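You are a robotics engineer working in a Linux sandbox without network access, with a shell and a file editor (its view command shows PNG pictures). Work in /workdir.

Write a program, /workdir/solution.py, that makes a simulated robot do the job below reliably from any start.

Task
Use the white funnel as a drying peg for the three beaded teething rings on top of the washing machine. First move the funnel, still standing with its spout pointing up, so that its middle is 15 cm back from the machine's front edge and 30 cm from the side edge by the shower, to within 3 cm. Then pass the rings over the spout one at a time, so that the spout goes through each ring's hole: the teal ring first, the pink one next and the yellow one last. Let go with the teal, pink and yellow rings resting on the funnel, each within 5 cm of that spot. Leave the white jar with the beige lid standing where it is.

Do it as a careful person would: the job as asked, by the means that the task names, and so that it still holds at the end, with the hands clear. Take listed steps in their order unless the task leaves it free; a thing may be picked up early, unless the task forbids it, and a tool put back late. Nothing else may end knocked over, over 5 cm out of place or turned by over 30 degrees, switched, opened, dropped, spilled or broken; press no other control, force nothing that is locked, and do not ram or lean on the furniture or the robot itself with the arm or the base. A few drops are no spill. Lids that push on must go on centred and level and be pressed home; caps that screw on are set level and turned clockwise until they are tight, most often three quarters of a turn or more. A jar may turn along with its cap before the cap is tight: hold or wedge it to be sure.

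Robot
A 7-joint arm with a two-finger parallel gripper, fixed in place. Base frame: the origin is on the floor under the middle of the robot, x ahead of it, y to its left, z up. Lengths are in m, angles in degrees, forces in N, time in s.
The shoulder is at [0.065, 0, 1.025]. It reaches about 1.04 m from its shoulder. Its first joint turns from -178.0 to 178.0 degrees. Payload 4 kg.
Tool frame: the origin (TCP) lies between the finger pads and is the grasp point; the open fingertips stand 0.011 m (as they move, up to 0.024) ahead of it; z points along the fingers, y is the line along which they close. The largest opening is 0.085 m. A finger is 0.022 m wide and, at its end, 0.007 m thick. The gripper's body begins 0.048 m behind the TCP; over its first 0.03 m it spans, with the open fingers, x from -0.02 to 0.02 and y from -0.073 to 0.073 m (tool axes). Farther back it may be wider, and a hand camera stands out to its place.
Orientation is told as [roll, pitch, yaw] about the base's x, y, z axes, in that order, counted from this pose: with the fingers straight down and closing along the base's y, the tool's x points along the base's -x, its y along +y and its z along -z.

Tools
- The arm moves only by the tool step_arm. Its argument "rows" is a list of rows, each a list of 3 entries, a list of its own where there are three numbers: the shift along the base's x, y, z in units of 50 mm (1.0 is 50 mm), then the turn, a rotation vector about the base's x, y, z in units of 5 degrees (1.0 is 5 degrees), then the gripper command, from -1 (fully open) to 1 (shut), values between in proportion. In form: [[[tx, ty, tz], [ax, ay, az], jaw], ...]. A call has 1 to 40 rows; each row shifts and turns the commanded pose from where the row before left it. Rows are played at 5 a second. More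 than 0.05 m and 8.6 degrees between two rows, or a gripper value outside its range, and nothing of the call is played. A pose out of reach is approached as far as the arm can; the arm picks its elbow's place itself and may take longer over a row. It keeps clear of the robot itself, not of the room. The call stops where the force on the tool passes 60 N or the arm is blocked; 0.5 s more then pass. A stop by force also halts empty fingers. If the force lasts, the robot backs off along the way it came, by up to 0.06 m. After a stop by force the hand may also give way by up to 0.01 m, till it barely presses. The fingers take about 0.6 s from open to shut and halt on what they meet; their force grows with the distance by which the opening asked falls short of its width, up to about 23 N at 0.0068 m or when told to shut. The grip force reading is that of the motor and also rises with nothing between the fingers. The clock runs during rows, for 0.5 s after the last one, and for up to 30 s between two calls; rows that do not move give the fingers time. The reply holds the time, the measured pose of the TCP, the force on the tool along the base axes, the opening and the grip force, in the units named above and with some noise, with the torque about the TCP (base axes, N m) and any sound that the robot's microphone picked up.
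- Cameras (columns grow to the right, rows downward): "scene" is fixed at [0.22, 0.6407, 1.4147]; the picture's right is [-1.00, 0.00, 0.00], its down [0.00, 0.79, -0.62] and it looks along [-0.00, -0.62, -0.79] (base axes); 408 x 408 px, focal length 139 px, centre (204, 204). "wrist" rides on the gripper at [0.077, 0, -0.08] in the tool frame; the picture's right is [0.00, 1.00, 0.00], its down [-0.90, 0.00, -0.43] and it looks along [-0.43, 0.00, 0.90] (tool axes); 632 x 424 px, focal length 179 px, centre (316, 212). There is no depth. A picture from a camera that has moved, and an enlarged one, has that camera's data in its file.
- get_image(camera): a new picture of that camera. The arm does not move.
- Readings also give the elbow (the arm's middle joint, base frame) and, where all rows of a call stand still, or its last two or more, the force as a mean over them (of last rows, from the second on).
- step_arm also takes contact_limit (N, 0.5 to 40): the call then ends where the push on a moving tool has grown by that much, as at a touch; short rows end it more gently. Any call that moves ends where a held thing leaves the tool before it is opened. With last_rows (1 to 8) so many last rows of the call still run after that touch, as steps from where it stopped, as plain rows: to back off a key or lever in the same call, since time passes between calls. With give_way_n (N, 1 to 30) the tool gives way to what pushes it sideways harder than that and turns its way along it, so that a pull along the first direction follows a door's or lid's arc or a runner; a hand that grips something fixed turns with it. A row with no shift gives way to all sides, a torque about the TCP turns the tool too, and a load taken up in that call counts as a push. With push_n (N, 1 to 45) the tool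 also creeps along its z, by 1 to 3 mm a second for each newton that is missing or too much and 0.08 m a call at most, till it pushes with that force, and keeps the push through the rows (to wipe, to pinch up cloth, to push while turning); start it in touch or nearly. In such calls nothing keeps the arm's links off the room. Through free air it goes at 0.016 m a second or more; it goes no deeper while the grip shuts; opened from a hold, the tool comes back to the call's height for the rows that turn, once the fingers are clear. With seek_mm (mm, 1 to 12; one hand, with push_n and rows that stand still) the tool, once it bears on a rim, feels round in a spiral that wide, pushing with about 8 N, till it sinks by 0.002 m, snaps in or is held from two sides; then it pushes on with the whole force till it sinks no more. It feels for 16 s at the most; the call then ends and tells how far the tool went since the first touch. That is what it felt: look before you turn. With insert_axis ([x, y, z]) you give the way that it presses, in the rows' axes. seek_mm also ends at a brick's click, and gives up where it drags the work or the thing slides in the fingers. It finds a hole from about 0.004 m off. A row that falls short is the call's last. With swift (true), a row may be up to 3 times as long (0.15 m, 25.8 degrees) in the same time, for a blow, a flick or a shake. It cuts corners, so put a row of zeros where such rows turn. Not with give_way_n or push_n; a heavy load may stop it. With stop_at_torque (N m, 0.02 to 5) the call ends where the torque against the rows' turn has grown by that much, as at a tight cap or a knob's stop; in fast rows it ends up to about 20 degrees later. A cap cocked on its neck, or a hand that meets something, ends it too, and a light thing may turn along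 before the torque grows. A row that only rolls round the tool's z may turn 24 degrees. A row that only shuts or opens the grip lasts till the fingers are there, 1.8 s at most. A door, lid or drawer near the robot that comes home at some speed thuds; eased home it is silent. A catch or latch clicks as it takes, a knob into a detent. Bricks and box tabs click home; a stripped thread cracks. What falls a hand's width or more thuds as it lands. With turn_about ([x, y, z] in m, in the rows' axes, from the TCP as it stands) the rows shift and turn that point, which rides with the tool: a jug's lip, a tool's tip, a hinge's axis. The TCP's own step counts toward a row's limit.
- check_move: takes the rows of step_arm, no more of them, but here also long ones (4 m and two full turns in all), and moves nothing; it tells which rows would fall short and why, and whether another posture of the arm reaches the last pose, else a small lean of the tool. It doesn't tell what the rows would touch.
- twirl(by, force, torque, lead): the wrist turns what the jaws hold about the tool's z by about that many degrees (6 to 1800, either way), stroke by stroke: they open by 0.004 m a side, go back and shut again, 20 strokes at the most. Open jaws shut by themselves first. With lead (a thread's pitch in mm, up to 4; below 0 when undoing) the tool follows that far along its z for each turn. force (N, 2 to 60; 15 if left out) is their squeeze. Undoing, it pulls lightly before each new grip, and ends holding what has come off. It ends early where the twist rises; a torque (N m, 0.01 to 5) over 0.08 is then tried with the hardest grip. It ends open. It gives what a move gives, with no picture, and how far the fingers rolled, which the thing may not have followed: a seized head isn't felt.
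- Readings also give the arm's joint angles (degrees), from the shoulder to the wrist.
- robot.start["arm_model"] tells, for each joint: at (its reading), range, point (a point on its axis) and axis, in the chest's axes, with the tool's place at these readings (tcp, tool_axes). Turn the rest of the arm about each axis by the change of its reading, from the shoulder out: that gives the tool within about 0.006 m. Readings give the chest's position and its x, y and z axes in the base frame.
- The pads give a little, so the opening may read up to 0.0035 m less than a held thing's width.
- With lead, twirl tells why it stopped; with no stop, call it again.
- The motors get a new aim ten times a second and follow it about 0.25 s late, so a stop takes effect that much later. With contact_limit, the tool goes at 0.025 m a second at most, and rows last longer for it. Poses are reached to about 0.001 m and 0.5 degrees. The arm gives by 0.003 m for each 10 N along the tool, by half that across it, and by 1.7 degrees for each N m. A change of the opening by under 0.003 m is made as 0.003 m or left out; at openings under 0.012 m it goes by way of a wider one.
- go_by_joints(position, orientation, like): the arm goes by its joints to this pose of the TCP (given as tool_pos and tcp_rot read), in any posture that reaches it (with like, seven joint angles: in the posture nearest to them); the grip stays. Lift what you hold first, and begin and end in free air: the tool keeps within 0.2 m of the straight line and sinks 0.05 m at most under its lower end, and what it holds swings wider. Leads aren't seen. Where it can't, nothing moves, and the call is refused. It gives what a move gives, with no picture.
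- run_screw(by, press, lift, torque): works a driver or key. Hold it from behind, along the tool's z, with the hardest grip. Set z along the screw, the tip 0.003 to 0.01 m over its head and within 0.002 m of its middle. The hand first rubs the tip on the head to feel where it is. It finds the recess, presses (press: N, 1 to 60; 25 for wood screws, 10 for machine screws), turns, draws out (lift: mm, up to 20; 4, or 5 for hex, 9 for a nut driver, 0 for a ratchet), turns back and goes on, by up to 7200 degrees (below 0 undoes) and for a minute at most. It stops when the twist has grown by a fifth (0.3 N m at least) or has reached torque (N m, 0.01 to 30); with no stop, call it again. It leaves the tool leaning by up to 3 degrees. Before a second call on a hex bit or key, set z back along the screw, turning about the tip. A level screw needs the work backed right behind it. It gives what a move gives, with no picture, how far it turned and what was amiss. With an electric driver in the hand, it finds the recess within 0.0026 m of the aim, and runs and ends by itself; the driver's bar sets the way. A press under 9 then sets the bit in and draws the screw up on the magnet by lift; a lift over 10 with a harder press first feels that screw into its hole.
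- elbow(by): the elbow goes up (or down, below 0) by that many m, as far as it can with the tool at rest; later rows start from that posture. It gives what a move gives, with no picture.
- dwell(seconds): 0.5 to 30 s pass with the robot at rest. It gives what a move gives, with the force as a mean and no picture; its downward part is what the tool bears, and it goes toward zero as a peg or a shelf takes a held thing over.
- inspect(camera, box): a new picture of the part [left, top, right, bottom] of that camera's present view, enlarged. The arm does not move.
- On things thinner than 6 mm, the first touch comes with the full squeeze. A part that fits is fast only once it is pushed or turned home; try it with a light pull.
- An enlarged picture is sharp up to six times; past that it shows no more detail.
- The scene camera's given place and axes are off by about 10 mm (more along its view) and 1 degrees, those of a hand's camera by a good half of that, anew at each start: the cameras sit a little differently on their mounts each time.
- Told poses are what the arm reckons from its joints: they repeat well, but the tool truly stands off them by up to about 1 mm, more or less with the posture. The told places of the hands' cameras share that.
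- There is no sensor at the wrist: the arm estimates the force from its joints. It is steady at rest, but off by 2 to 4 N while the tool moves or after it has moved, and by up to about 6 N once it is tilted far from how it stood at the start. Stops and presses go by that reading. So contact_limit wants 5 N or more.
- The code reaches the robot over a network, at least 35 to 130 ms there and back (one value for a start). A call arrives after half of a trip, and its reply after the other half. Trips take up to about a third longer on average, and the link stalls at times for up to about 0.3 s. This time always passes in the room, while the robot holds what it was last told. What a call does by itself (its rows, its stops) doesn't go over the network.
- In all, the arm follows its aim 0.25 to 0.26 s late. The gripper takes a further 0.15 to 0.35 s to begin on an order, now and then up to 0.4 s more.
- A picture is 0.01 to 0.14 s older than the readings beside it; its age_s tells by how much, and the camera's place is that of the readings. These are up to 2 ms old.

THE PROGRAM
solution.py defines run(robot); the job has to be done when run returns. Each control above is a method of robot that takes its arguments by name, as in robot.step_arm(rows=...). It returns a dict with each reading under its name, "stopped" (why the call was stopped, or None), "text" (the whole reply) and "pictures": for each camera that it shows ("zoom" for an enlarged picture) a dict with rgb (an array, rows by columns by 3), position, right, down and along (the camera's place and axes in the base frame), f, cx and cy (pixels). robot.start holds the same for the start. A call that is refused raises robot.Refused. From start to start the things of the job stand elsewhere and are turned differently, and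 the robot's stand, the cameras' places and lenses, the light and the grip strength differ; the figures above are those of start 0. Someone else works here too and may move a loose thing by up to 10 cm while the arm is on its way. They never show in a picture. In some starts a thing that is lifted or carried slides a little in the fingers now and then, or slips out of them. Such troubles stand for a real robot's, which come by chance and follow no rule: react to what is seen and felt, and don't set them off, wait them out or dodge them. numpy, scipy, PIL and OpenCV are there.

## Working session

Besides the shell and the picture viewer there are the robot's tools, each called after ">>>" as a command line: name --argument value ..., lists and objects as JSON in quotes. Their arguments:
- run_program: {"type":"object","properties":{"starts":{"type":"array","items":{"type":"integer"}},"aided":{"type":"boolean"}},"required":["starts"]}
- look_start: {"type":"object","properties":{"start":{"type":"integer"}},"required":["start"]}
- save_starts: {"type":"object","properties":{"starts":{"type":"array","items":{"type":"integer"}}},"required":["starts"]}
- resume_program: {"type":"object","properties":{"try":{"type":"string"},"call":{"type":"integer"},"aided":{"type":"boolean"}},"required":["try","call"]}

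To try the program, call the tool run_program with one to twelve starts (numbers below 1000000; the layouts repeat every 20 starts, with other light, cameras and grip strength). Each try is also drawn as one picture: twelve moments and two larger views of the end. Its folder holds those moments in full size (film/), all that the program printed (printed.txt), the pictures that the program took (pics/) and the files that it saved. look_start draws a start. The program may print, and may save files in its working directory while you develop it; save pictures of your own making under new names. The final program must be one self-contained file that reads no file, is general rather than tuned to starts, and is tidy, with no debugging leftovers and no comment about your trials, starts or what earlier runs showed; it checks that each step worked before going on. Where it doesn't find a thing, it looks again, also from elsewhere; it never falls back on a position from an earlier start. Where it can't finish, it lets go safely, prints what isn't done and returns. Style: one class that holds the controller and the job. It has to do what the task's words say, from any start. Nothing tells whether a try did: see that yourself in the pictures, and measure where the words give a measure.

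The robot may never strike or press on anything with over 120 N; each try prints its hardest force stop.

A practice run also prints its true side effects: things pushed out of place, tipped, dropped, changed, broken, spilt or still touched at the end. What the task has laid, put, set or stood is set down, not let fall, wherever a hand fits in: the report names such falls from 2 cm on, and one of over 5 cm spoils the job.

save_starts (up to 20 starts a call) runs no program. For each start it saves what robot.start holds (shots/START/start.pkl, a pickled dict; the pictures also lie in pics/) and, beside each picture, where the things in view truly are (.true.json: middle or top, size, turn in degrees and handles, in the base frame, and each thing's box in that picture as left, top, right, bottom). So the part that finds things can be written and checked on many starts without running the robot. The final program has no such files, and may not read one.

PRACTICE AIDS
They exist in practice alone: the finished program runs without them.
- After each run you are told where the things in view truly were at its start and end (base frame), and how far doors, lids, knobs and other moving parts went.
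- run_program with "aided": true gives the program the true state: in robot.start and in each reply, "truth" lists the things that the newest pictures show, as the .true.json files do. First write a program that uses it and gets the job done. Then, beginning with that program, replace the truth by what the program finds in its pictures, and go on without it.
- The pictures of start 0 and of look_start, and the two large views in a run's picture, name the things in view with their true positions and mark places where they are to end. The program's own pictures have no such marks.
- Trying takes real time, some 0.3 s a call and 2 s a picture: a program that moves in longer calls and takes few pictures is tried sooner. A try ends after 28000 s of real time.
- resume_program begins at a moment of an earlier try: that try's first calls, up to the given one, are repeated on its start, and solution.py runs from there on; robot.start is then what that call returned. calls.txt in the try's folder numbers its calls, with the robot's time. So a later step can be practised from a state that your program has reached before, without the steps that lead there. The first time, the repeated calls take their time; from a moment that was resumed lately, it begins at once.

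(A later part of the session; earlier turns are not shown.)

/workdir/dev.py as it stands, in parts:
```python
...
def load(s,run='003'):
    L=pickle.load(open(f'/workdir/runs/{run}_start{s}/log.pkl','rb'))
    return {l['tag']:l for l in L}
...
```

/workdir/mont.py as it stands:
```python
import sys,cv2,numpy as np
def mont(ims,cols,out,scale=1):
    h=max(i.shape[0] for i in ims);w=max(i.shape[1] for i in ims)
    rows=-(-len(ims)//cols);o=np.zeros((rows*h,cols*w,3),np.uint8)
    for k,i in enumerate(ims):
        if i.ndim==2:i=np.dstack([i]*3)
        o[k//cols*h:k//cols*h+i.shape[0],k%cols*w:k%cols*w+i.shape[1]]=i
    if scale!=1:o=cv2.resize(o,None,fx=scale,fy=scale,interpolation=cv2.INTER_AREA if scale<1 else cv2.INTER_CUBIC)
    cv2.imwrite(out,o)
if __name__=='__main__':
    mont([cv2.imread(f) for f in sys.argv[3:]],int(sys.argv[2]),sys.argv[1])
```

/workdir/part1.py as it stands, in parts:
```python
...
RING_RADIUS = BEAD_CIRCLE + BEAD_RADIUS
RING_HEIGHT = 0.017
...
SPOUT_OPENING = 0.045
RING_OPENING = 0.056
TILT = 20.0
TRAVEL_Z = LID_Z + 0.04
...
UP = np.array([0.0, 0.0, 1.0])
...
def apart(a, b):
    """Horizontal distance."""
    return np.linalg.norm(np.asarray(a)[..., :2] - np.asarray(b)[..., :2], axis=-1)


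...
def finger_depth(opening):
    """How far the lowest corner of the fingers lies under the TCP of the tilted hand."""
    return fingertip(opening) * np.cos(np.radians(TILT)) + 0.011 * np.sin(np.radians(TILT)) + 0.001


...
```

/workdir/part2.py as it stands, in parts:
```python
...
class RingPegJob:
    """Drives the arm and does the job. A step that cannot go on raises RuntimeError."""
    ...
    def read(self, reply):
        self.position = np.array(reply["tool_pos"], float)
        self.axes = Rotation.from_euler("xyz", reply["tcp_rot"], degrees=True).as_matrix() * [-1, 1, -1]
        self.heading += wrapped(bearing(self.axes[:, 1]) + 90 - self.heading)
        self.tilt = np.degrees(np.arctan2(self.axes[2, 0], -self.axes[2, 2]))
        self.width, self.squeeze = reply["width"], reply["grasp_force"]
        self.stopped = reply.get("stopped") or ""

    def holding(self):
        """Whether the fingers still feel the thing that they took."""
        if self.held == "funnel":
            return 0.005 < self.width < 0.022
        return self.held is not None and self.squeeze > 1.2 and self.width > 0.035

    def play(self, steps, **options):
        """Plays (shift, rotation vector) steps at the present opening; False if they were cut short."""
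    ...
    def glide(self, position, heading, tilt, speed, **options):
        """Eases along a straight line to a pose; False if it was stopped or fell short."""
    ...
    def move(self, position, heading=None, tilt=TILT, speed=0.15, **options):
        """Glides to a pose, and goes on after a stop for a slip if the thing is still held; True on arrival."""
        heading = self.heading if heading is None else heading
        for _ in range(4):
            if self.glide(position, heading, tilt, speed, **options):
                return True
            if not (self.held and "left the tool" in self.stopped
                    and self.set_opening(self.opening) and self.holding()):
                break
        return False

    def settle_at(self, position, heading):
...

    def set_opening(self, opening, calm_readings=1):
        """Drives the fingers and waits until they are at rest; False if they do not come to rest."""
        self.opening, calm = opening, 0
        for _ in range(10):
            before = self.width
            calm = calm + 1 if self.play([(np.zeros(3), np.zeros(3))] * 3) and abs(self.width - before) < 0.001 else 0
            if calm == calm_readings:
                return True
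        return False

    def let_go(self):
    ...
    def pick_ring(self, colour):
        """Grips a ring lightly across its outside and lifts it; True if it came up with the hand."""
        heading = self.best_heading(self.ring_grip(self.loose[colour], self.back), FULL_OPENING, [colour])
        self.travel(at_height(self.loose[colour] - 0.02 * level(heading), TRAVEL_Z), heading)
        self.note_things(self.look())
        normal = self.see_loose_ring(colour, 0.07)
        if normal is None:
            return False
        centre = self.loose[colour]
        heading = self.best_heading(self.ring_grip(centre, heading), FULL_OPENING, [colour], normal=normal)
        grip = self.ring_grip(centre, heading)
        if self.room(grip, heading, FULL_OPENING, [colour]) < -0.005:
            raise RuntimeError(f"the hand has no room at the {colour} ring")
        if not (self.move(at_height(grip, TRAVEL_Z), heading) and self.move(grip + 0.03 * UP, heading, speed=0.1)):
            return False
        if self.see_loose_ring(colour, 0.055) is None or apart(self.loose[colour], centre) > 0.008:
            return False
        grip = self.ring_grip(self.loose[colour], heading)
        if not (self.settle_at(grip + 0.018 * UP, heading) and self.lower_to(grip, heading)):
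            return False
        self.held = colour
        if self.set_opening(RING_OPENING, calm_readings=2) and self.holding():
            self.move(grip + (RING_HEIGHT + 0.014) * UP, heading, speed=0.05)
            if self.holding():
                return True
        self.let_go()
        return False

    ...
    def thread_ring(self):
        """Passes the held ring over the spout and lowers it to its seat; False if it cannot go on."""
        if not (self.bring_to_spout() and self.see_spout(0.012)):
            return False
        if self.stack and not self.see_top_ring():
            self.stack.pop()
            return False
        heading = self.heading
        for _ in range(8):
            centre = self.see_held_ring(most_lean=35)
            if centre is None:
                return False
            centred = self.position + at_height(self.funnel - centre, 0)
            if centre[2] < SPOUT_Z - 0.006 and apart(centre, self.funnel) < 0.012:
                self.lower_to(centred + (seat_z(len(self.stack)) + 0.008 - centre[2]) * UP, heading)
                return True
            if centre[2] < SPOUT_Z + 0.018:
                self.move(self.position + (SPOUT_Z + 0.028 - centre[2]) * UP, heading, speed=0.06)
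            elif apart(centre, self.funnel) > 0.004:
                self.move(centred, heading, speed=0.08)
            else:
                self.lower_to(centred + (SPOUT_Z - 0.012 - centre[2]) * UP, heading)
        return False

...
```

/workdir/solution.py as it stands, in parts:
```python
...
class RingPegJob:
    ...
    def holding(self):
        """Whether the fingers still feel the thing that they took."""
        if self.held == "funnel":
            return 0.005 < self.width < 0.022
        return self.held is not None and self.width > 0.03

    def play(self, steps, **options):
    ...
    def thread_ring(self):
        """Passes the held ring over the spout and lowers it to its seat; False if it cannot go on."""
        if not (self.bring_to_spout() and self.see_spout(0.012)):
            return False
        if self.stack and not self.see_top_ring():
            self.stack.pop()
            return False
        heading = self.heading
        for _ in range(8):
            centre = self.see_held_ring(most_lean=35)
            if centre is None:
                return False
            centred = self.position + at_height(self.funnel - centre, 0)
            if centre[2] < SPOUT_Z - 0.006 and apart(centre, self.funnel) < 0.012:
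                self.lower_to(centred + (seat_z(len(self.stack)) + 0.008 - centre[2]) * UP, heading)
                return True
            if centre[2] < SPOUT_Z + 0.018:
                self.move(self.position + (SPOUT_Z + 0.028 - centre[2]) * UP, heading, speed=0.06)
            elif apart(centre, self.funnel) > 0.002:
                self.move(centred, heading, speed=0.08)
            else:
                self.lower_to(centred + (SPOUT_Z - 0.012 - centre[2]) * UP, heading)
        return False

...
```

```bash
cd /workdir && sed -n 275,365p part2.py; cat sm.py; cat tr.sh; cat pp.py; cat dev.py; ls; ls tries 2>/dev/null | tail -20
```

```text
                self.jar = lid
            seen.add("jar")
        grid = self.top_grid(RING_Z, 0.002)
        for colour in set(ORDER) - {self.held, *self.stack}:
            centre, clear = spot_ring(view, colour, grid, 0.002)
            if clear > 0.4:
                self.loose[colour] = centre
                seen.add(colour)
        return seen

    def note_funnel(self, view):
        """Takes note of the funnel if a view shows it standing upright; returns its name if so."""
        tip, clear = spot_funnel(view, self.top_grid(SPOUT_Z, 0.001), 0.001)
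        if clear < 0.55:
            return set()
        self.funnel = tip
        return {"funnel"}

    def survey(self):
        """Looks over the whole top, and from other places too while something is missing."""
        missing = {"funnel", *ORDER} - set(self.stack) | ({"jar"} if self.jar is None else set())
        for right, back in ((0, 0), (0.14, 0.02), (-0.14, 0.02), (0, 0.12), (0.2, 0.1), (-0.2, 0.1)):
            place = self.on_top(right, back, TOP_Z + 0.33)
            if np.linalg.norm(place - self.position) > 0.01:
                self.travel(place, self.back)
            closer = self.look_at(self.on_top(0, 0.15, TOP_Z), 0.27)
            missing -= self.note_funnel(closer) | self.note_things(closer)
            if missing:
                missing -= self.note_things(self.look())
            if not missing:
                return
        if missing & {"funnel", "jar", *ORDER[len(self.stack):][:1]}:
            raise RuntimeError("not seen on the top: " + ", ".join(sorted(missing)))

    def hover_over_funnel(self, heading):
        """Brings the camera straight over the spout and measures it; returns that view, or None."""
        for _ in range(3):
            camera = attitude(heading, TILT) @ CAMERA_PLACE
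            self.travel(at_height(self.funnel - camera, TRAVEL_Z + 0.01), heading)
            view = self.look_at(at_height(self.funnel, TOP_Z), 0.10)
            tip = spot_spout(view, self.funnel, 0.04)
            if tip is None:
                return None
            moved, self.funnel = apart(tip, self.funnel), tip
            if moved < 0.012:
                return view
        return None

    def see_spout(self, reach):
        """Measures the spout's tip again; False if it is not within reach of where it was."""
        tip = spot_spout(self.look_at(self.funnel, 0.04), self.funnel, reach)
        if tip is not None:
            self.funnel = tip
        return tip is not None

    def see_top_ring(self):
        """Whether the uppermost ring still lies where the funnel was."""
        seat = at_height(self.funnel, seat_z(len(self.stack) - 1))
        grid = plane_grid(seat, 0, 0.07, 0.07, 0.001)
        centre, clear = spot_ring(self.look_at(seat, 0.06), self.stack[-1], grid, 0.001)
        return clear > 0.25 and apart(centre, seat) < 0.015

    def funnel_is_there(self):
        """A check from close by, where rings behind the spout's tip make it hard to see."""
        return self.see_top_ring() if self.stack else self.see_spout(0.008)

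    # ------------------------------------------------------------ the funnel

    def spout_grip(self, tip, heading):
        """The TCP for pads on the spout, above any rings."""
        z = max(SPOUT_Z - 0.015, seat_z(len(self.stack) - 0.5) + finger_depth(0.012) + 0.003)
        return at_height(tip - 0.006 * level(heading), z)

    def move_funnel(self):
        """Takes the funnel by its spout and carries it, just off the top, to its spot."""
        way = np.linspace(self.spout_grip(self.funnel, self.back), self.spout_grip(self.spot(), self.back), 6)
        heading = self.best_heading(way, SPOUT_OPENING, ["funnel"])
        if self.hover_over_funnel(heading) is None:
            return
        self.note_things(self.look())
        target, gap = self.funnel_target()
        if gap < 0.002:
            return
        self.opening = SPOUT_OPENING
        above = at_height(self.spout_grip(self.funnel, heading), SPOUT_Z + 0.04)
        if not (self.settle_at(above, heading) and self.funnel_is_there()
                and self.lower_to(self.spout_grip(self.funnel, heading), heading)
                and self.funnel_is_there()):
            return
        self.held = "funnel"
        self.set_opening(0.0)
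"""sm.py run : one short summary per start"""
import sys,glob,re
for d in sorted(glob.glob(f'/workdir/runs/{sys.argv[1]}*'),key=lambda d:int(d.split('start')[-1])):
    o=[]
    try: L=open(d+'/trace.txt').read().split('\n')
    except OSError: continue
    call=0
    for l in L:
        m=re.match(r'#(\d+)',l)
        if m: call=m.group(1)
        if l.startswith('fit_mount'): o.append('cal'+l.split(', ')[-1][:4])
        elif l.startswith('DROP'): o.append('<'+l[5]+l[-6:]+'>')
        elif l.startswith('move_funnel'): o.append('F')
        elif l.startswith('see_top_ring') and 'False' in l: o.append('peg-')
        elif l.startswith('lay_ring_down'): o.append('laid')
        elif l.startswith('pick_ring'): o.append(l[10]+('+' if 'True' in l else f'-#{call}'))
        elif l.startswith('thread_ring') and 'False' in l: o.append(f'T-#{call}')
        elif l.startswith('ring_is_seated'): o.append('ok' if 'True' in l else 'NO')
        elif 'stopped' in l and not re.search(r'n=3 .*left the tool',l): o.append(f"[#{call} {l.split('stopped')[1][:45]}]")
    print(d.split('/')[-1],' '.join(o), '|', open(d+'/printed.txt').read().strip()[-200:])
#!/bin/bash
# tr.sh run from to : compact trace
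sed -n "${2:-1},${3:-\$}p" runs/$1*/trace.txt | awk '/^    truth/{if($0==last)next; last=$0} {print}' | sed -E 's/ j=\[[^]]*\]//; s/^(#[0-9]+) (inspect|get_image)$/\1/; s/; the commanded pose.*//' | cut -c1-230 | grep -vE '^#[0-9]+$'
"""pp.py run out cols scale call... : montage of the pictures taken at the given call numbers"""
import sys,glob,re,os
from PIL import Image, ImageDraw
def pictures(run):
    d=glob.glob(f'/workdir/runs/{run}*')[0]
    calls=[int(l.split()[0]) for l in open(d+'/calls.txt') if l.split()[-1] in('inspect','get_image')]
    f=[x for x in sorted(glob.glob(d+'/pics/*.png'),key=lambda x:int(os.path.basename(x).split('_')[0])) if not os.path.basename(x).startswith('000')]
    return dict(zip(calls,f))
if __name__=='__main__':
    out,cols,scale=sys.argv[1],int(sys.argv[2]),float(sys.argv[3])
    ims=[]
    for a in sys.argv[4:]:
        if ':' in a: run,a=a.split(':'); P=pictures(run)
        im=Image.open(P[int(a)]).convert('RGB'); im=im.resize((int(632*scale),int(424*scale)),Image.LANCZOS); ImageDraw.Draw(im).text((3,3),f'{run} #{a}',fill=(255,0,0)); ims.append(im)
    w,h=ims[0].size
    M=Image.new('RGB',(w*cols,h*-(-len(ims)//cols)))
    for i,im in enumerate(ims): M.paste(im,(i%cols*w,i//cols*h))
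    M.save(out)
import pickle,json,cv2,numpy as np,glob
from mont import mont
STARTS=(0,2,5,6,9,10,12,13,15,17,18,19)
def truth(s):
    T={}
    for c in ('scene','wrist'):
        for t in json.load(open(f'/workdir/shots/{s%20}/pics/000_{c}.true.json'))['things']:
            T[(t['name'],tuple(t.get('centre',t.get('top'))))]=t
    T=list(T.values())
    g=lambda n:[np.array(t.get('centre',t.get('top'))) for t in T if t['name']==n]
    r=g('teething ring')
    return dict(teal=r[0],pink=r[1],yellow=r[2],funnel=g('funnel')[0],goal=g('washer top')[0],jar=g('scent bead jar')[0])
def load(s,run='003'):
    L=pickle.load(open(f'/workdir/runs/{run}_start{s}/log.pkl','rb'))
    return {l['tag']:l for l in L}
def pproj(p,P):
    d=np.array(P)-p['position'];z=d@p['along']
    return np.stack([p['cx']+p['f']*(d@p['right'])/z,p['cy']+p['f']*(d@p['down'])/z],-1)-.5
def pic(path):
    from PIL import Image
    p=json.load(open(path.replace('.png','.json')))
    p['rgb']=np.array(Image.open(path).convert('RGB'))
    return p
def mount_of(run):
    import re
    d=glob.glob(f'/workdir/runs/{run}*')[0]
    l=[l for l in open(d+'/trace.txt') if l.startswith('fit_mount')][-1]
    return np.array(eval(re.search(r'\[.*\]',l).group(0)))
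def view_of(run,call):
    from pp import pictures
    from part1 import make_view
    p=pic(pictures(run)[call]); v=make_view(p,mount_of(run)); v['rgb']=p['rgb']; return v
def show(ims,cols,out='v/a.png',scale=1):
    from PIL import Image
    ims=[np.dstack([i]*3) if i.ndim==2 else i for i in ims]; ims=[(i*255 if i.dtype!=np.uint8 else i).clip(0,255).astype(np.uint8) for i in ims]
    while len(ims)%cols: ims.append(ims[0]*0)
    a=np.vstack([np.hstack(ims[i:i+cols]) for i in range(0,len(ims),cols)])
    im=Image.fromarray(a); im.resize((int(im.width*scale),int(im.height*scale)),Image.LANCZOS).save(out)
build.sh
dev.py
fitset.py
fk.py
grip.pkl
held.py
inject.py.txt
mont.py
mounts.pkl
p1b.py
part1.py
part1_v1.py
part2.py
part2_v1.py
part2_v2.py
part2_v3.py
pics
pp.py
runs
shots
sm.py
solution.py
start0
t1.py
t10.py
t11.py
t12.py
t13.py
t14.py
t15.py
t16.py
t2.py
t3.py
t4.py
t5.py
t6.py
t7.py
t8.py
t9.py
tr.sh
trace.py.txt
v
vis.py
```

```bash
cd /workdir && grep -n '#3[5-9] \|#4[0-6] ' runs/014_start35/trace.txt | cut -c1-330; python3 sm.py 014; ls runs
```

```text
70:#35 t=49.0 n=3 [0.1796, 0.4288, 0.8712] [-0.1, 19.9, -105.3] F[0.8, -1.1, 0.7] w=0.0608 g=1.7 j=[76, 22, 2, 122, -4, 16, 4]  
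71:#36 t=50.5 n=2 [0.1793, 0.4297, 0.8749] [0.0, 20.2, -104.8] F[1.1, -0.2, -0.4] w=0.0444 g=26.3 j=[75, 21, 2, 122, -4, 17, 4]  
72:#37 t=51.7 n=3 [0.1793, 0.4296, 0.875] [0.0, 20.1, -104.8] F[1.3, -0.3, -0.8] w=0.0436 g=26.8 j=[75, 21, 2, 122, -4, 17, 5]  
73:#38 t=53.3 n=5 [0.1799, 0.4303, 0.9068] [0.1, 20.2, -105.2] F[0.9, -0.3, -2.7] w=0.0436 g=26.4 j=[76, 17, 3, 120, -3, 23, 3]  
75:#39 inspect
79:#40 t=56.8 n=24 [0.2267, 0.4166, 0.9068] [-0.3, 19.9, -147.8] F[0.6, 0.5, -1.7] w=0.0436 g=26.7 j=[95, 21, 23, 115, 10, 31, -50] stopped in row 11: the arm was blocked (arm near the robot's body); the commanded pose is now the measured one ['stops so far: 1']
84:#41 t=57.8 n=2 [0.225, 0.4131, 0.9064] [0.0, 19.9, -147.3] F[0.4, -0.6, -1.1] w=0.0436 g=26.3 j=[96, 20, 23, 116, 10, 30, -50]  ['stops so far: 1']
86:#42 t=58.9 n=2 [0.2266, 0.4136, 0.9046] [0.0, 19.9, -147.3] F[0.9, -1.0, -1.8] w=0.0436 g=26.3 j=[95, 21, 23, 116, 10, 30, -50]  ['stops so far: 1']
87:#43 t=61.1 n=6c [0.2252, 0.4143, 0.8749] [-0.1, 19.9, -147.4] F[-0.2, 2.4, 0.6] w=0.0436 g=26.8 j=[95, 24, 23, 118, 10, 25, -51]  ['stops so far: 1']
88:#44 t=62.8 n=3 [0.2251, 0.4135, 0.8746] [-0.1, 20.3, -147.4] F[1.1, 0.9, -0.6] w=0.0852 g=0.0 j=[96, 24, 23, 119, 10, 24, -52]  ['stops so far: 1']
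89:#45 t=64.0 n=3 [0.2251, 0.4135, 0.8746] [-0.1, 20.3, -147.4] F[1.3, 0.7, -0.6] w=0.0852 g=0.1 j=[96, 24, 23, 119, 10, 24, -52]  ['stops so far: 1']
91:#46 t=66.4 n=7 [0.2249, 0.4136, 1.0371] [0.2, 20.2, -147.2] F[2.1, -1.3, -0.5] w=0.0852 g=0.1 j=[88, 10, 12, 102, 15, 55, -51]  ['stops so far: 1']
014_start6 cal1) F t-#31 t+ ok p+ ok y+ ok | Done: the funnel is 0 mm from its spot and bears the rings in the order teal, pink, yellow.
014_start33 cal0.91 F t+ ok p+ ok y+ ok | Done: the funnel is 1 mm from its spot and bears the rings in the order teal, pink, yellow.
014_start35 cal0.99 F t+ [#40  in row 11: the arm was blocked (arm near the] T-#40 laid t+ ok p+ ok y+ ok | Done: the funnel is 0 mm from its spot and bears the rings in the order teal, pink, yellow.
014_start43 cal0.98 F t+ ok p+ ok y+ ok | Done: the funnel is 1 mm from its spot and bears the rings in the order teal, pink, yellow.
014_start46 cal0.99 F t+ ok p+ ok y+ ok | Done: the funnel is 1 mm from its spot and bears the rings in the order teal, pink, yellow.
014_start66 cal0.87 F t+ ok p+ ok y+ ok | Done: the funnel is 0 mm from its spot and bears the rings in the order teal, pink, yellow.
002_start3
003_start0
003_start10
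003_start12
003_start13
003_start15
003_start17
003_start18
003_start19
003_start2
003_start5
003_start6
003_start9
004_start3
005_start3
006_start3
007_start3
008_start3
009_start3
010_start0
010_start1
010_start2
010_start4
010_start6
010_start7
011_start11
011_start14
011_start16
011_start25
011_start29
011_start30
011_start32
011_start33
011_start35
011_start37
011_start38
011_start8
012_start40
012_start41
012_start43
012_start46
012_start52
012_start55
013_start40
013_start41
013_start43
013_start46
013_start52
013_start55
014_start33
014_start35
014_start43
014_start46
014_start6
014_start66
```

View /workdir/start0/pics/000_scene.png

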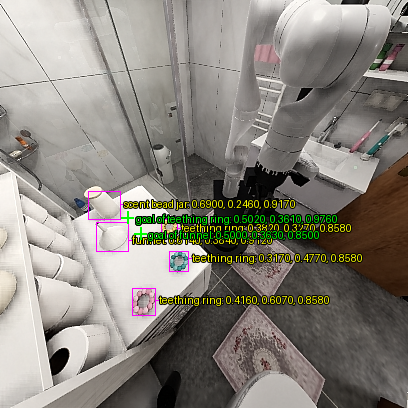

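```bash
cd /workdir && sed -n 36,42p runs/014_start35/calls.txt | cut -c1-300; sed -n 74,82p runs/014_start35/trace.txt | cut -c1-250; ls runs/014_start35; cat fk.py; python3 - <<'E'
import pickle
s=pickle.load(open('shots/15/start.pkl','rb'))
print(s.keys()); print(s['text'])
print({k:(v['position']) for k,v in s['pictures'].items()})
E
```

```text
36 50.5 s step_arm
37 51.7 s step_arm
38 53.3 s step_arm
39 53.4 s inspect
40 56.8 s step_arm
41 57.8 s step_arm
42 58.9 s step_arm
pick_ring(teal) -> True
#39 inspect
    truth funn[0.391, 0.322, 0.912]/0 teet[0.182, 0.435, 0.89]/0 teet[0.255, 0.544, 0.858]/0 teet[0.297, 0.269, 0.858]/0
fit_ring(teal, [0.1807, 0.4332, 0.8941], [0.9649, -0.2628, 0.0016], 0.6606) -> {centre=[0.1813, 0.4352, 0.8936] normal=[-0.0054, -0.0226, 0.9997] n=(198, 198) s=0.6799}
best_heading() -> -39.4
#40 t=56.8 n=24 [0.2267, 0.4166, 0.9068] [-0.3, 19.9, -147.8] F[0.6, 0.5, -1.7] w=0.0436 g=26.7 j=[95, 21, 23, 115, 10, 31, -50] stopped in row 11: the arm was blocked (arm near the robot's body); the commanded pose is now the measured one ['stops so
carry_ring([0.3025, 0.3941, 0.975], -39.4) -> False
thread_ring() -> False
free_place(teal) -> [0.2283, 0.4152, 0.8585]
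calls.txt
film
film.png
pics
printed.txt
solution.py
trace.txt
import glob,re,numpy as np,pickle
from scipy.spatial.transform import Rotation as R
m=pickle.load(open('/workdir/shots/0/start.pkl','rb'))['arm_model']
def fk(j):
    P=np.array(m['point']+[m['tcp']],float);A=np.array(m['axis'],float)
    for i in range(7):
        r=R.from_rotvec(A[i]*np.radians(j[i]-m['at'][i]))
        P[i+1:]=r.apply(P[i+1:]-P[i])+P[i]
        if i<6: A[i+1:]=r.apply(A[i+1:])
    return P+[0,0,1.025]
def rows(pat):
    for d in sorted(glob.glob(f'/workdir/runs/{pat}*')):
        for l in open(d+'/trace.txt'):
            k=re.search(r'j=(\[.*?\])',l)
            if k:
                j=eval(k.group(1)); yield d[-11:],l.split()[0],j,fk(j),'blocked' in l
dict_keys(['stopped', 'text', 'clock', 'tool_pos', 'tcp_rot', 'wrist_force', 'torque', 'width', 'grasp_force', 'joint angles', 'elbow', 'chest position', 'chest axes', 'pictures', 'arm_model'])
clock: 0.0
tool_pos: [0.3503, 0.2984, 1.1631]
tcp_rot: [0.1, -0.1, 0.1]
wrist_force: [0.0, 0.0, 0.0]
torque: [0.0, 0.0, 0.0]
width: 0.0853
grasp_force: 0.0
joint angles: [47.0, 14.3, 2.1, 68.4, -0.5, 97.2, 135.0]
elbow: [0.1349, 0.0721, 1.433]
chest position: [0.0, 0.0, 1.0248]
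chest axes: [[1.0, 0.0002, 0.0], [-0.0002, 1.0, 0.0], [0.0, 0.0, 1.0]]
{'scene': array([0.2245, 0.642 , 1.4145]), 'wrist': array([0.2737, 0.2977, 1.2414])}
```

```bash
cd /workdir && cat part1.py part2.py > solution.py && cat >> solution.py <<'E'


class _P:
    def __init__(s, robot):
        s.r = robot; s.start = dict(robot.start); s.Refused = robot.Refused
        s.start['pictures'] = {'wrist': None}
    def step_arm(s, rows, **k):
        print('CHECK', s.r.check_move(rows=rows)['text'])
        r = s.r.step_arm(rows=rows, **k)
        print('STEP', r['text'])
        return r

def run(robot):
    j = RingPegJob(_P(robot))
    j.opening = 0.0
    p0, h0 = j.position.copy(), j.heading
    print(p0, h0)
    print(j.glide(np.array([0.3025, 0.3941, p0[2]]), -39.4, 20, 0.1))
    print(j.glide(np.array([0.3025, 0.3941, p0[2]]), -39.4, 20, 0.1))
E
```

```text
(no output)
```

>>> resume_program --try "014_start35" --call 38 --aided true

```text
start 35: the program ran to its end; ended at 60 s after 4 calls; force stops 0; side effects: teether is still touched; picture: runs/015_start35/film.png
truly, at the start (base frame, m): funnel middle [0.505, 0.204, 0.912], turned 44.0 degrees; washer top top [0.394, 0.327, 0.85], turned -45.0 degrees; teething ring middle [0.181, 0.433, 0.858], turned -106.0 degrees; teething ring middle [0.255, 0.544, 0.858], turned -175.0 degrees; teething ring middle [0.297, 0.269, 0.858], turned 147.0 degrees; scent bead jar middle [0.508, 0.382, 0.917], turned 41.0 degrees; jar lid middle [0.508, 0.382, 0.991], turned 41.0 degrees; toilet roll middle [0.606, 0.506, 1.172], turned -25.0 degrees; toilet roll middle [0.596, 0.517, 1.027], turned 53.0 degrees; toilet roll middle [0.503, 0.6, 1.172], turned -72.0 degrees; toilet roll middle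 [0.509, 0.594, 1.027], turned -41.0 degrees; toilet roll middle [0.674, 0.431, 1.027], turned 147.0 degrees; washer program dial middle [0.271, 0.205, 0.783], turned to 0.0 degrees (shut 0.0, open 310.0); toilet roll middle [0.591, 0.515, 0.929], turned 6.0 degrees; toilet roll middle [0.512, 0.6, 0.929], turned -88.0 degrees; toilet roll middle [0.672, 0.432, 0.929], turned 100.0 degrees
truly, at the end (base frame, m): funnel middle [0.391, 0.322, 0.912], turned 44.0 degrees; teething ring middle [0.307, 0.392, 0.89], turned 140.0 degrees; teething ring middle [0.255, 0.544, 0.858], turned -175.0 degrees; teething ring middle [0.297, 0.269, 0.858], turned 147.0 degrees; scent bead jar middle [0.508, 0.382, 0.917], turned 41.0 degrees; jar lid middle [0.508, 0.382, 0.991], turned 41.0 degrees; washer program dial middle [0.271, 0.205, 0.783], turned to 0.0 degrees (shut 0.0, open 310.0); toilet roll middle [0.512, 0.6, 0.929], turned -88.0 degrees; toilet roll middle [0.509, 0.594, 1.027], turned -41.0 degrees; toilet roll middle [0.591, 0.515, 0.929], turned 6.0 degrees; toilet roll middle [0.42, 0.687, 0.929], turned -135.0 degrees; toilet roll middle [0.596, 0.517, 1.027], turned 53.0 degrees; toilet roll middle [0.672, 0.432, 0.929], turned 100.0 degrees; toilet roll middle [0.503, 0.6, 1.172], turned -72.0 degrees; toilet roll middle [0.674, 0.431, 1.027], turned 147.0 degrees; toilet roll middle [0.606, 0.506, 1.172], turned -25.0 degrees
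truly, parts that move: washer program dial turns from 0 (shut) to 310 (open) degrees: 0 at the start, 0 to 0 on the way, 0 at the end; washer door turns from 0 (shut) to 125 (open) degrees: 0 at the start, 0 to 0 on the way, 0 at the end
[0.18   0.4304 0.9069] 74.76547014921924
CHECK every row is in reach
STEP clock: 59.2
tool_pos: [0.302, 0.3932, 0.9062]
tcp_rot: [0.0, 19.7, 140.8]
wrist_force: [0.9, -0.1, -1.4]
torque: [-0.09, 0.18, -0.08]
width: 0.0436
grasp_force: 26.6
joint angles: [92.7, 35.9, 35.2, 92.9, -0.5, 60.5, -101.1]
elbow: [0.055, 0.2501, 1.363]
joints allow a turn about the tool's z of: [100.0, -330.0]
chest position: [0.0, 0.0002, 1.0248]
chest axes: [[1.0, 0.0, 0.0], [0.0, 1.0, 0.0], [0.0, 0.0, 1.0]]
True
CHECK every row is in reach
STEP clock: 60.3
tool_pos: [0.3026, 0.3941, 0.9073]
tcp_rot: [0.0, 20.2, 140.4]
wrist_force: [0.7, 0.3, -1.4]
torque: [-0.33, 0.06, 0.0]
width: 0.0436
grasp_force: 26.3
joint angles: [92.9, 36.3, 35.5, 92.3, -0.4, 61.1, -101.7]
elbow: [0.0539, 0.252, 1.362]
joints allow a turn about the tool's z of: [100.0, -330.0]
chest position: [0.0, 0.0002, 1.0248]
chest axes: [[1.0, 0.0, 0.0], [0.0, 1.0, 0.0], [0.0, 0.0, 1.0]]
True
```

```bash
cd /workdir && export OMP_NUM_THREADS=1 OPENBLAS_NUM_THREADS=1 && python3 - <<'E'
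s=open('part2.py').read()
def rep(a,b):
    global s
    assert s.count(a)==1,(s.count(a),a)
    s=s.replace(a,b)
rep('''        self.width, self.squeeze = reply["width"], reply["grasp_force"]
''','''        self.width = reply["width"]
''')
rep('''        return self.held is not None and self.squeeze > 1.2 and self.width > 0.035
''','''        return self.held is not None and self.width > 0.03
''')
rep('''        """Glides to a pose, and goes on after a stop for a slip if the thing is still held; True on arrival."""
        heading = self.heading if heading is None else heading
        for _ in range(4):
            if self.glide(position, heading, tilt, speed, **options):
                return True
            if not (self.held and "left the tool" in self.stopped
                    and self.set_opening(self.opening) and self.holding()):
                break
        return False
''','''        """Glides to a pose; True on arrival.

        It goes on after a stop for a slip if the thing is still held, and after the arm's own guard has halted it.
        """
        heading = self.heading if heading is None else heading
        for _ in range(4):
            if self.glide(position, heading, tilt, speed, **options):
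                return True
            if "robot's body" in self.stopped:
                speed /= 2
            elif not (self.held and "left the tool" in self.stopped
                      and self.set_opening(self.opening) and self.holding()):
                break
        return False
''')
rep('''    def set_opening(self, opening, calm_readings=1):
        """Drives the fingers and waits until they are at rest; False if they do not come to rest."""
        self.opening, calm = opening, 0
        for _ in range(10):
            before = self.width
            calm = calm + 1 if self.play([(np.zeros(3), np.zeros(3))] * 3) and abs(self.width - before) < 0.001 else 0
            if calm == calm_readings:
                return True
        return False
''','''    def pause(self):
        return self.play([(np.zeros(3), np.zeros(3))] * 3)

    def set_opening(self, opening):
        """Drives the fingers and waits until they are at rest; False if they do not come to rest."""
        self.opening = opening
        for _ in range(10):
            before = self.width
            if self.pause() and abs(self.width - before) < 0.001:
                return True
        return False
''')
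rep('''        if self.set_opening(RING_OPENING, calm_readings=2) and self.holding():
            self.move(grip + (RING_HEIGHT + 0.014) * UP, heading, speed=0.05)
''','''        self.opening = RING_OPENING
        self.pause()
        self.opening = 0.0
        self.move(grip + (finger_depth(SQUEEZED_RING) - finger_depth(2 * RING_RADIUS)) * UP, heading)
        if self.set_opening(0.0) and self.holding():
            self.move(grip + (RING_HEIGHT + 0.018) * UP, heading, speed=0.05)
''')
rep('''Grips a ring lightly across its outside''','''Grips a ring across its outside''')
rep("apart(centre, self.funnel) > 0.004:","apart(centre, self.funnel) > 0.002:")
open('part2.py','w').write(s)
s=open('part1.py').read()
rep("RING_OPENING = 0.056\n","RING_OPENING = 0.06\nSQUEEZED_RING = 0.045\n")
open('part1.py','w').write(s)
from part1 import *
print(finger_depth(0.045)-finger_depth(2*RING_RADIUS))
E
python3 pp.py v/a.png 2 1 013_start55:57 72 75 013_start43:249; grep -A1 -E '^#(57|72|75) ' runs/013_start55/trace.txt | cut -c1-200;  grep -A1 -E '^#(249) ' runs/013_start43/trace.txt | cut -c1-200
```

```text
0.006320896414105753
#57 inspect
    truth funn[0.396, 0.318, 0.912]/0 teet[0.323, 0.35, 0.882]/90 teet[0.254, 0.545, 0.858]/0 teet[0.297, 0.269, 0.858]/0
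--
#72 inspect
    truth funn[0.396, 0.318, 0.912]/0 teet[0.323, 0.35, 0.882]/90 teet[0.254, 0.545, 0.858]/0 teet[0.297, 0.269, 0.858]/0
--
#75 inspect
    truth funn[0.396, 0.318, 0.912]/0 teet[0.323, 0.35, 0.882]/90 teet[0.254, 0.545, 0.858]/0 teet[0.297, 0.269, 0.858]/0
#249 inspect
    truth funn[0.506, 0.349, 0.912]/0 teet[0.505, 0.35, 0.918]/5 teet[0.504, 0.351, 0.935]/175 teet[0.474, 0.425, 0.882]/90
```

View /workdir/v/a.png

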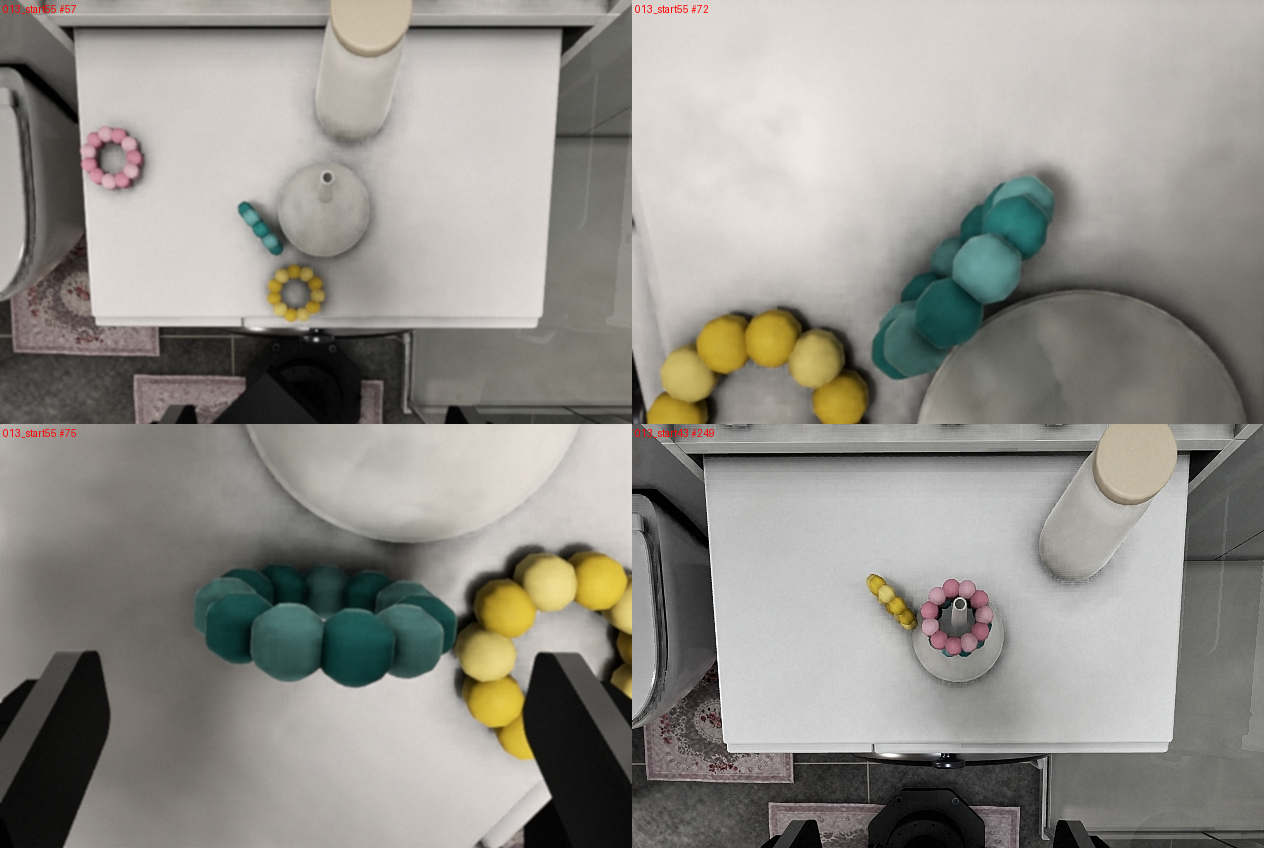

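```bash
cd /workdir && export OMP_NUM_THREADS=1 OPENBLAS_NUM_THREADS=1 && python3 - <<'E'
s=open('part2.py').read()
def rep(a,b):
    global s
    assert s.count(a)==1,(s.count(a),a)
    s=s.replace(a,b)
rep('''        self.move(grip + (finger_depth(SQUEEZED_RING) - finger_depth(2 * RING_RADIUS)) * UP, heading)
''','''        self.move(grip + 0.004 * UP, heading)       # the fingertips swing down as they close
''')
open('part2.py','w').write(s)
s=open('part1.py').read()
rep("SQUEEZED_RING = 0.045\n","")
open('part1.py','w').write(s)
E
cp part1.py part1_v2.py; cp part2.py part2_v4.py
grep -n -B1 -A3 -E '^#(72|75) ' runs/013_start55/trace.txt | cut -c1-220; cat fitset.py t16.py; python3 sm.py 013 | cut -c1-600
```

```text
148-note_things() -> {'yellow', 'pink'}
149:#72 inspect
150-    truth funn[0.396, 0.318, 0.912]/0 teet[0.323, 0.35, 0.882]/90 teet[0.254, 0.545, 0.858]/0 teet[0.297, 0.269, 0.858]/0
151-fit_ring(teal, [0.3093, 0.3631, 0.8585]) -> {centre=[0.3219, 0.353, 0.9018] normal=[0.9489, -0.0763, 0.3061] n=(115, 180) s=1}
152-best_heading() -> -2.422
--
154-#74 t=103.3 n=6 [0.3189, 0.3535, 0.9426] [0.0, 19.9, 177.4] F[-0.7, 1.3, 1.5] w=0.0851 g=0.0 j=[90, 20, 31, 108, 11, 45, -71]  
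155:#75 inspect
156-    truth funn[0.396, 0.318, 0.912]/0 teet[0.323, 0.35, 0.882]/90 teet[0.254, 0.545, 0.858]/0 teet[0.297, 0.269, 0.858]/0
157-fit_ring(teal, [0.3219, 0.353, 0.8998]) -> None
158-pick_ring(teal) -> False
"""all fit_ring calls of aided runs, with the truth"""
from dev import *
import re,glob,pickle,os
from pp import pictures
def cases(*runs):
    for r in runs:
      for d in sorted(glob.glob(f'/workdir/runs/{r}*')):
        run=d.split('/')[-1]; call=0; T=[]
        for l in open(d+'/trace.txt'):
            m=re.match(r'#(\d+)',l)
            if m: call=int(m.group(1)); T=[]
            if l.startswith('    truth'): T=[(np.array(eval(a)),b) for a,b in re.findall(r'teet(\[.*?\])/(\w+)',l)]
            if l.startswith('fit_ring'):
                a=l[9:l.index(') ->')]; col=a.split(',')[0]; args=[np.array(x) for x in eval('('+a[len(col)+1:]+',)')]
                t=min(T,key=lambda t:np.linalg.norm(t[0]-args[0])) if T else None
                yield run,call,col,args,t,'None' not in l
from fitset import *
import sys,time,importlib
from multiprocessing import Pool
M=importlib.import_module(sys.argv[1])
def f(c):
    run,call,col,args,t,ok=c
    v=view_of(run,call); t0=time.time(); r=M.fit_ring(v,col,*args); return c,r,time.time()-t0
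R=Pool(os.cpu_count()).map(f,list(cases(*sys.argv[2:])))
import collections
G=collections.defaultdict(list)
for (run,call,col,args,t,ok),r,dt in R:
    if r is None:
        if ok or (t and np.linalg.norm(t[0]-args[0])<.02): print('NONE',run,call,col,t)
        continue
    if t is None: continue
    e=(r['centre']-t[0])*1000; lean=np.degrees(np.arccos(r['normal'][2]))
    G[col,'held' if len(args)>1 else 'free'].append([np.hypot(*e[:2]),e[2],lean,r['n'][0],r['n'][0]/r['n'][1],dt])
    if np.hypot(*e[:2])>2.5 or abs(e[2]-2.5)>5 or lean>10: print('BAD',run,call,col,np.round(e,1),round(lean),r['n'],t[1])
for k,a in sorted(G.items()):
    a=np.array(a); print(k,len(a),'xy max %.1f z %.1f..%.1f lean max %.0f n min %d share min %.2f t mean %.2f max %.1f'%(a[:,0].max(),a[:,1].min(),a[:,1].max(),a[:,2].max(),a[:,3].min(),a[:,4].min(),a[:,5].mean(),a[:,5].max()))
013_start40 cal1) F t+ <t 0.036> T-#49 NO F t+ ok p+ <p 0.049> T-#132 NO p+ ok y+ <y 0.045> T-#194 NO y+ ok | Done: the funnel is 11 mm from its spot and bears the rings in the order teal, pink, yellow.
013_start41 cal0.99 F t+ <t 0.038> T-#50 NO t+ ok p+ <p 0.041> T-#114 NO p+ ok y+ <y 0.053> T-#177 NO | Stopped: not seen on the top: yellow. Not in place: yellow.
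013_start43 cal0.99 F t-#31 t+ <t 0.047> T-#57 NO [#77  in row 4: the held thing left the tool; the ] t-#80 t+ laid F t+ ok p+ <p 0.052> T-#180 NO p+ ok y+ <y 0.050> T-#242 NO | Stopped: not seen on the top: yellow. Not in place: yellow.
013_start46 cal0.99 F t+ <t 0.050> T-#48 NO t+ [#72  in row 4: the force on the tool changed by a] laid F t+ [#113  in row 1: the held thing left the tool; the ] T-#114 NO t+ ok p+ [#168  in row 24: the held thing left the tool; the] T-#170 NO p+ <p 0.051> T-#201 NO p+ ok y+ <y 0.043> T-#263 NO [#287  in row 4: the held thing left the tool; the ] y-#290 y+ ok | Done: the funnel is 2 mm from its spot and bears the rings in the order teal, pink, yellow.
013_start52 cal0.91 F t+ <t 0.038> T-#49 NO t+ ok p+ <p 0.047> T-#114 NO p+ ok y+ <y 0.055> T-#177 NO y+ laid F y+ ok | Done: the funnel is 1 mm from its spot and bears the rings in the order teal, pink, yellow.
013_start55 cal0.93 F t+ <t 0.047> T-#50 NO t-#75 t+ [#107  in row 2: the force on the tool changed by a] [#108  in row 2: the force on the tool changed by a] laid t+ [#142  in row 2: the force on the tool changed by a] [#143  in row 2: the force on the tool changed by a] laid t+ [#178  in row 2: the force on the tool changed by a] [#179  in row 2: the force on the tool changed by a] laid t+ [#212  in row 2: the force on the tool changed by a] [#213  in row 2: the force on the tool changed by a] laid t+ [#246  in row 3: the force on the tool changed by a] [#247  in row 2: the force on the tool
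```

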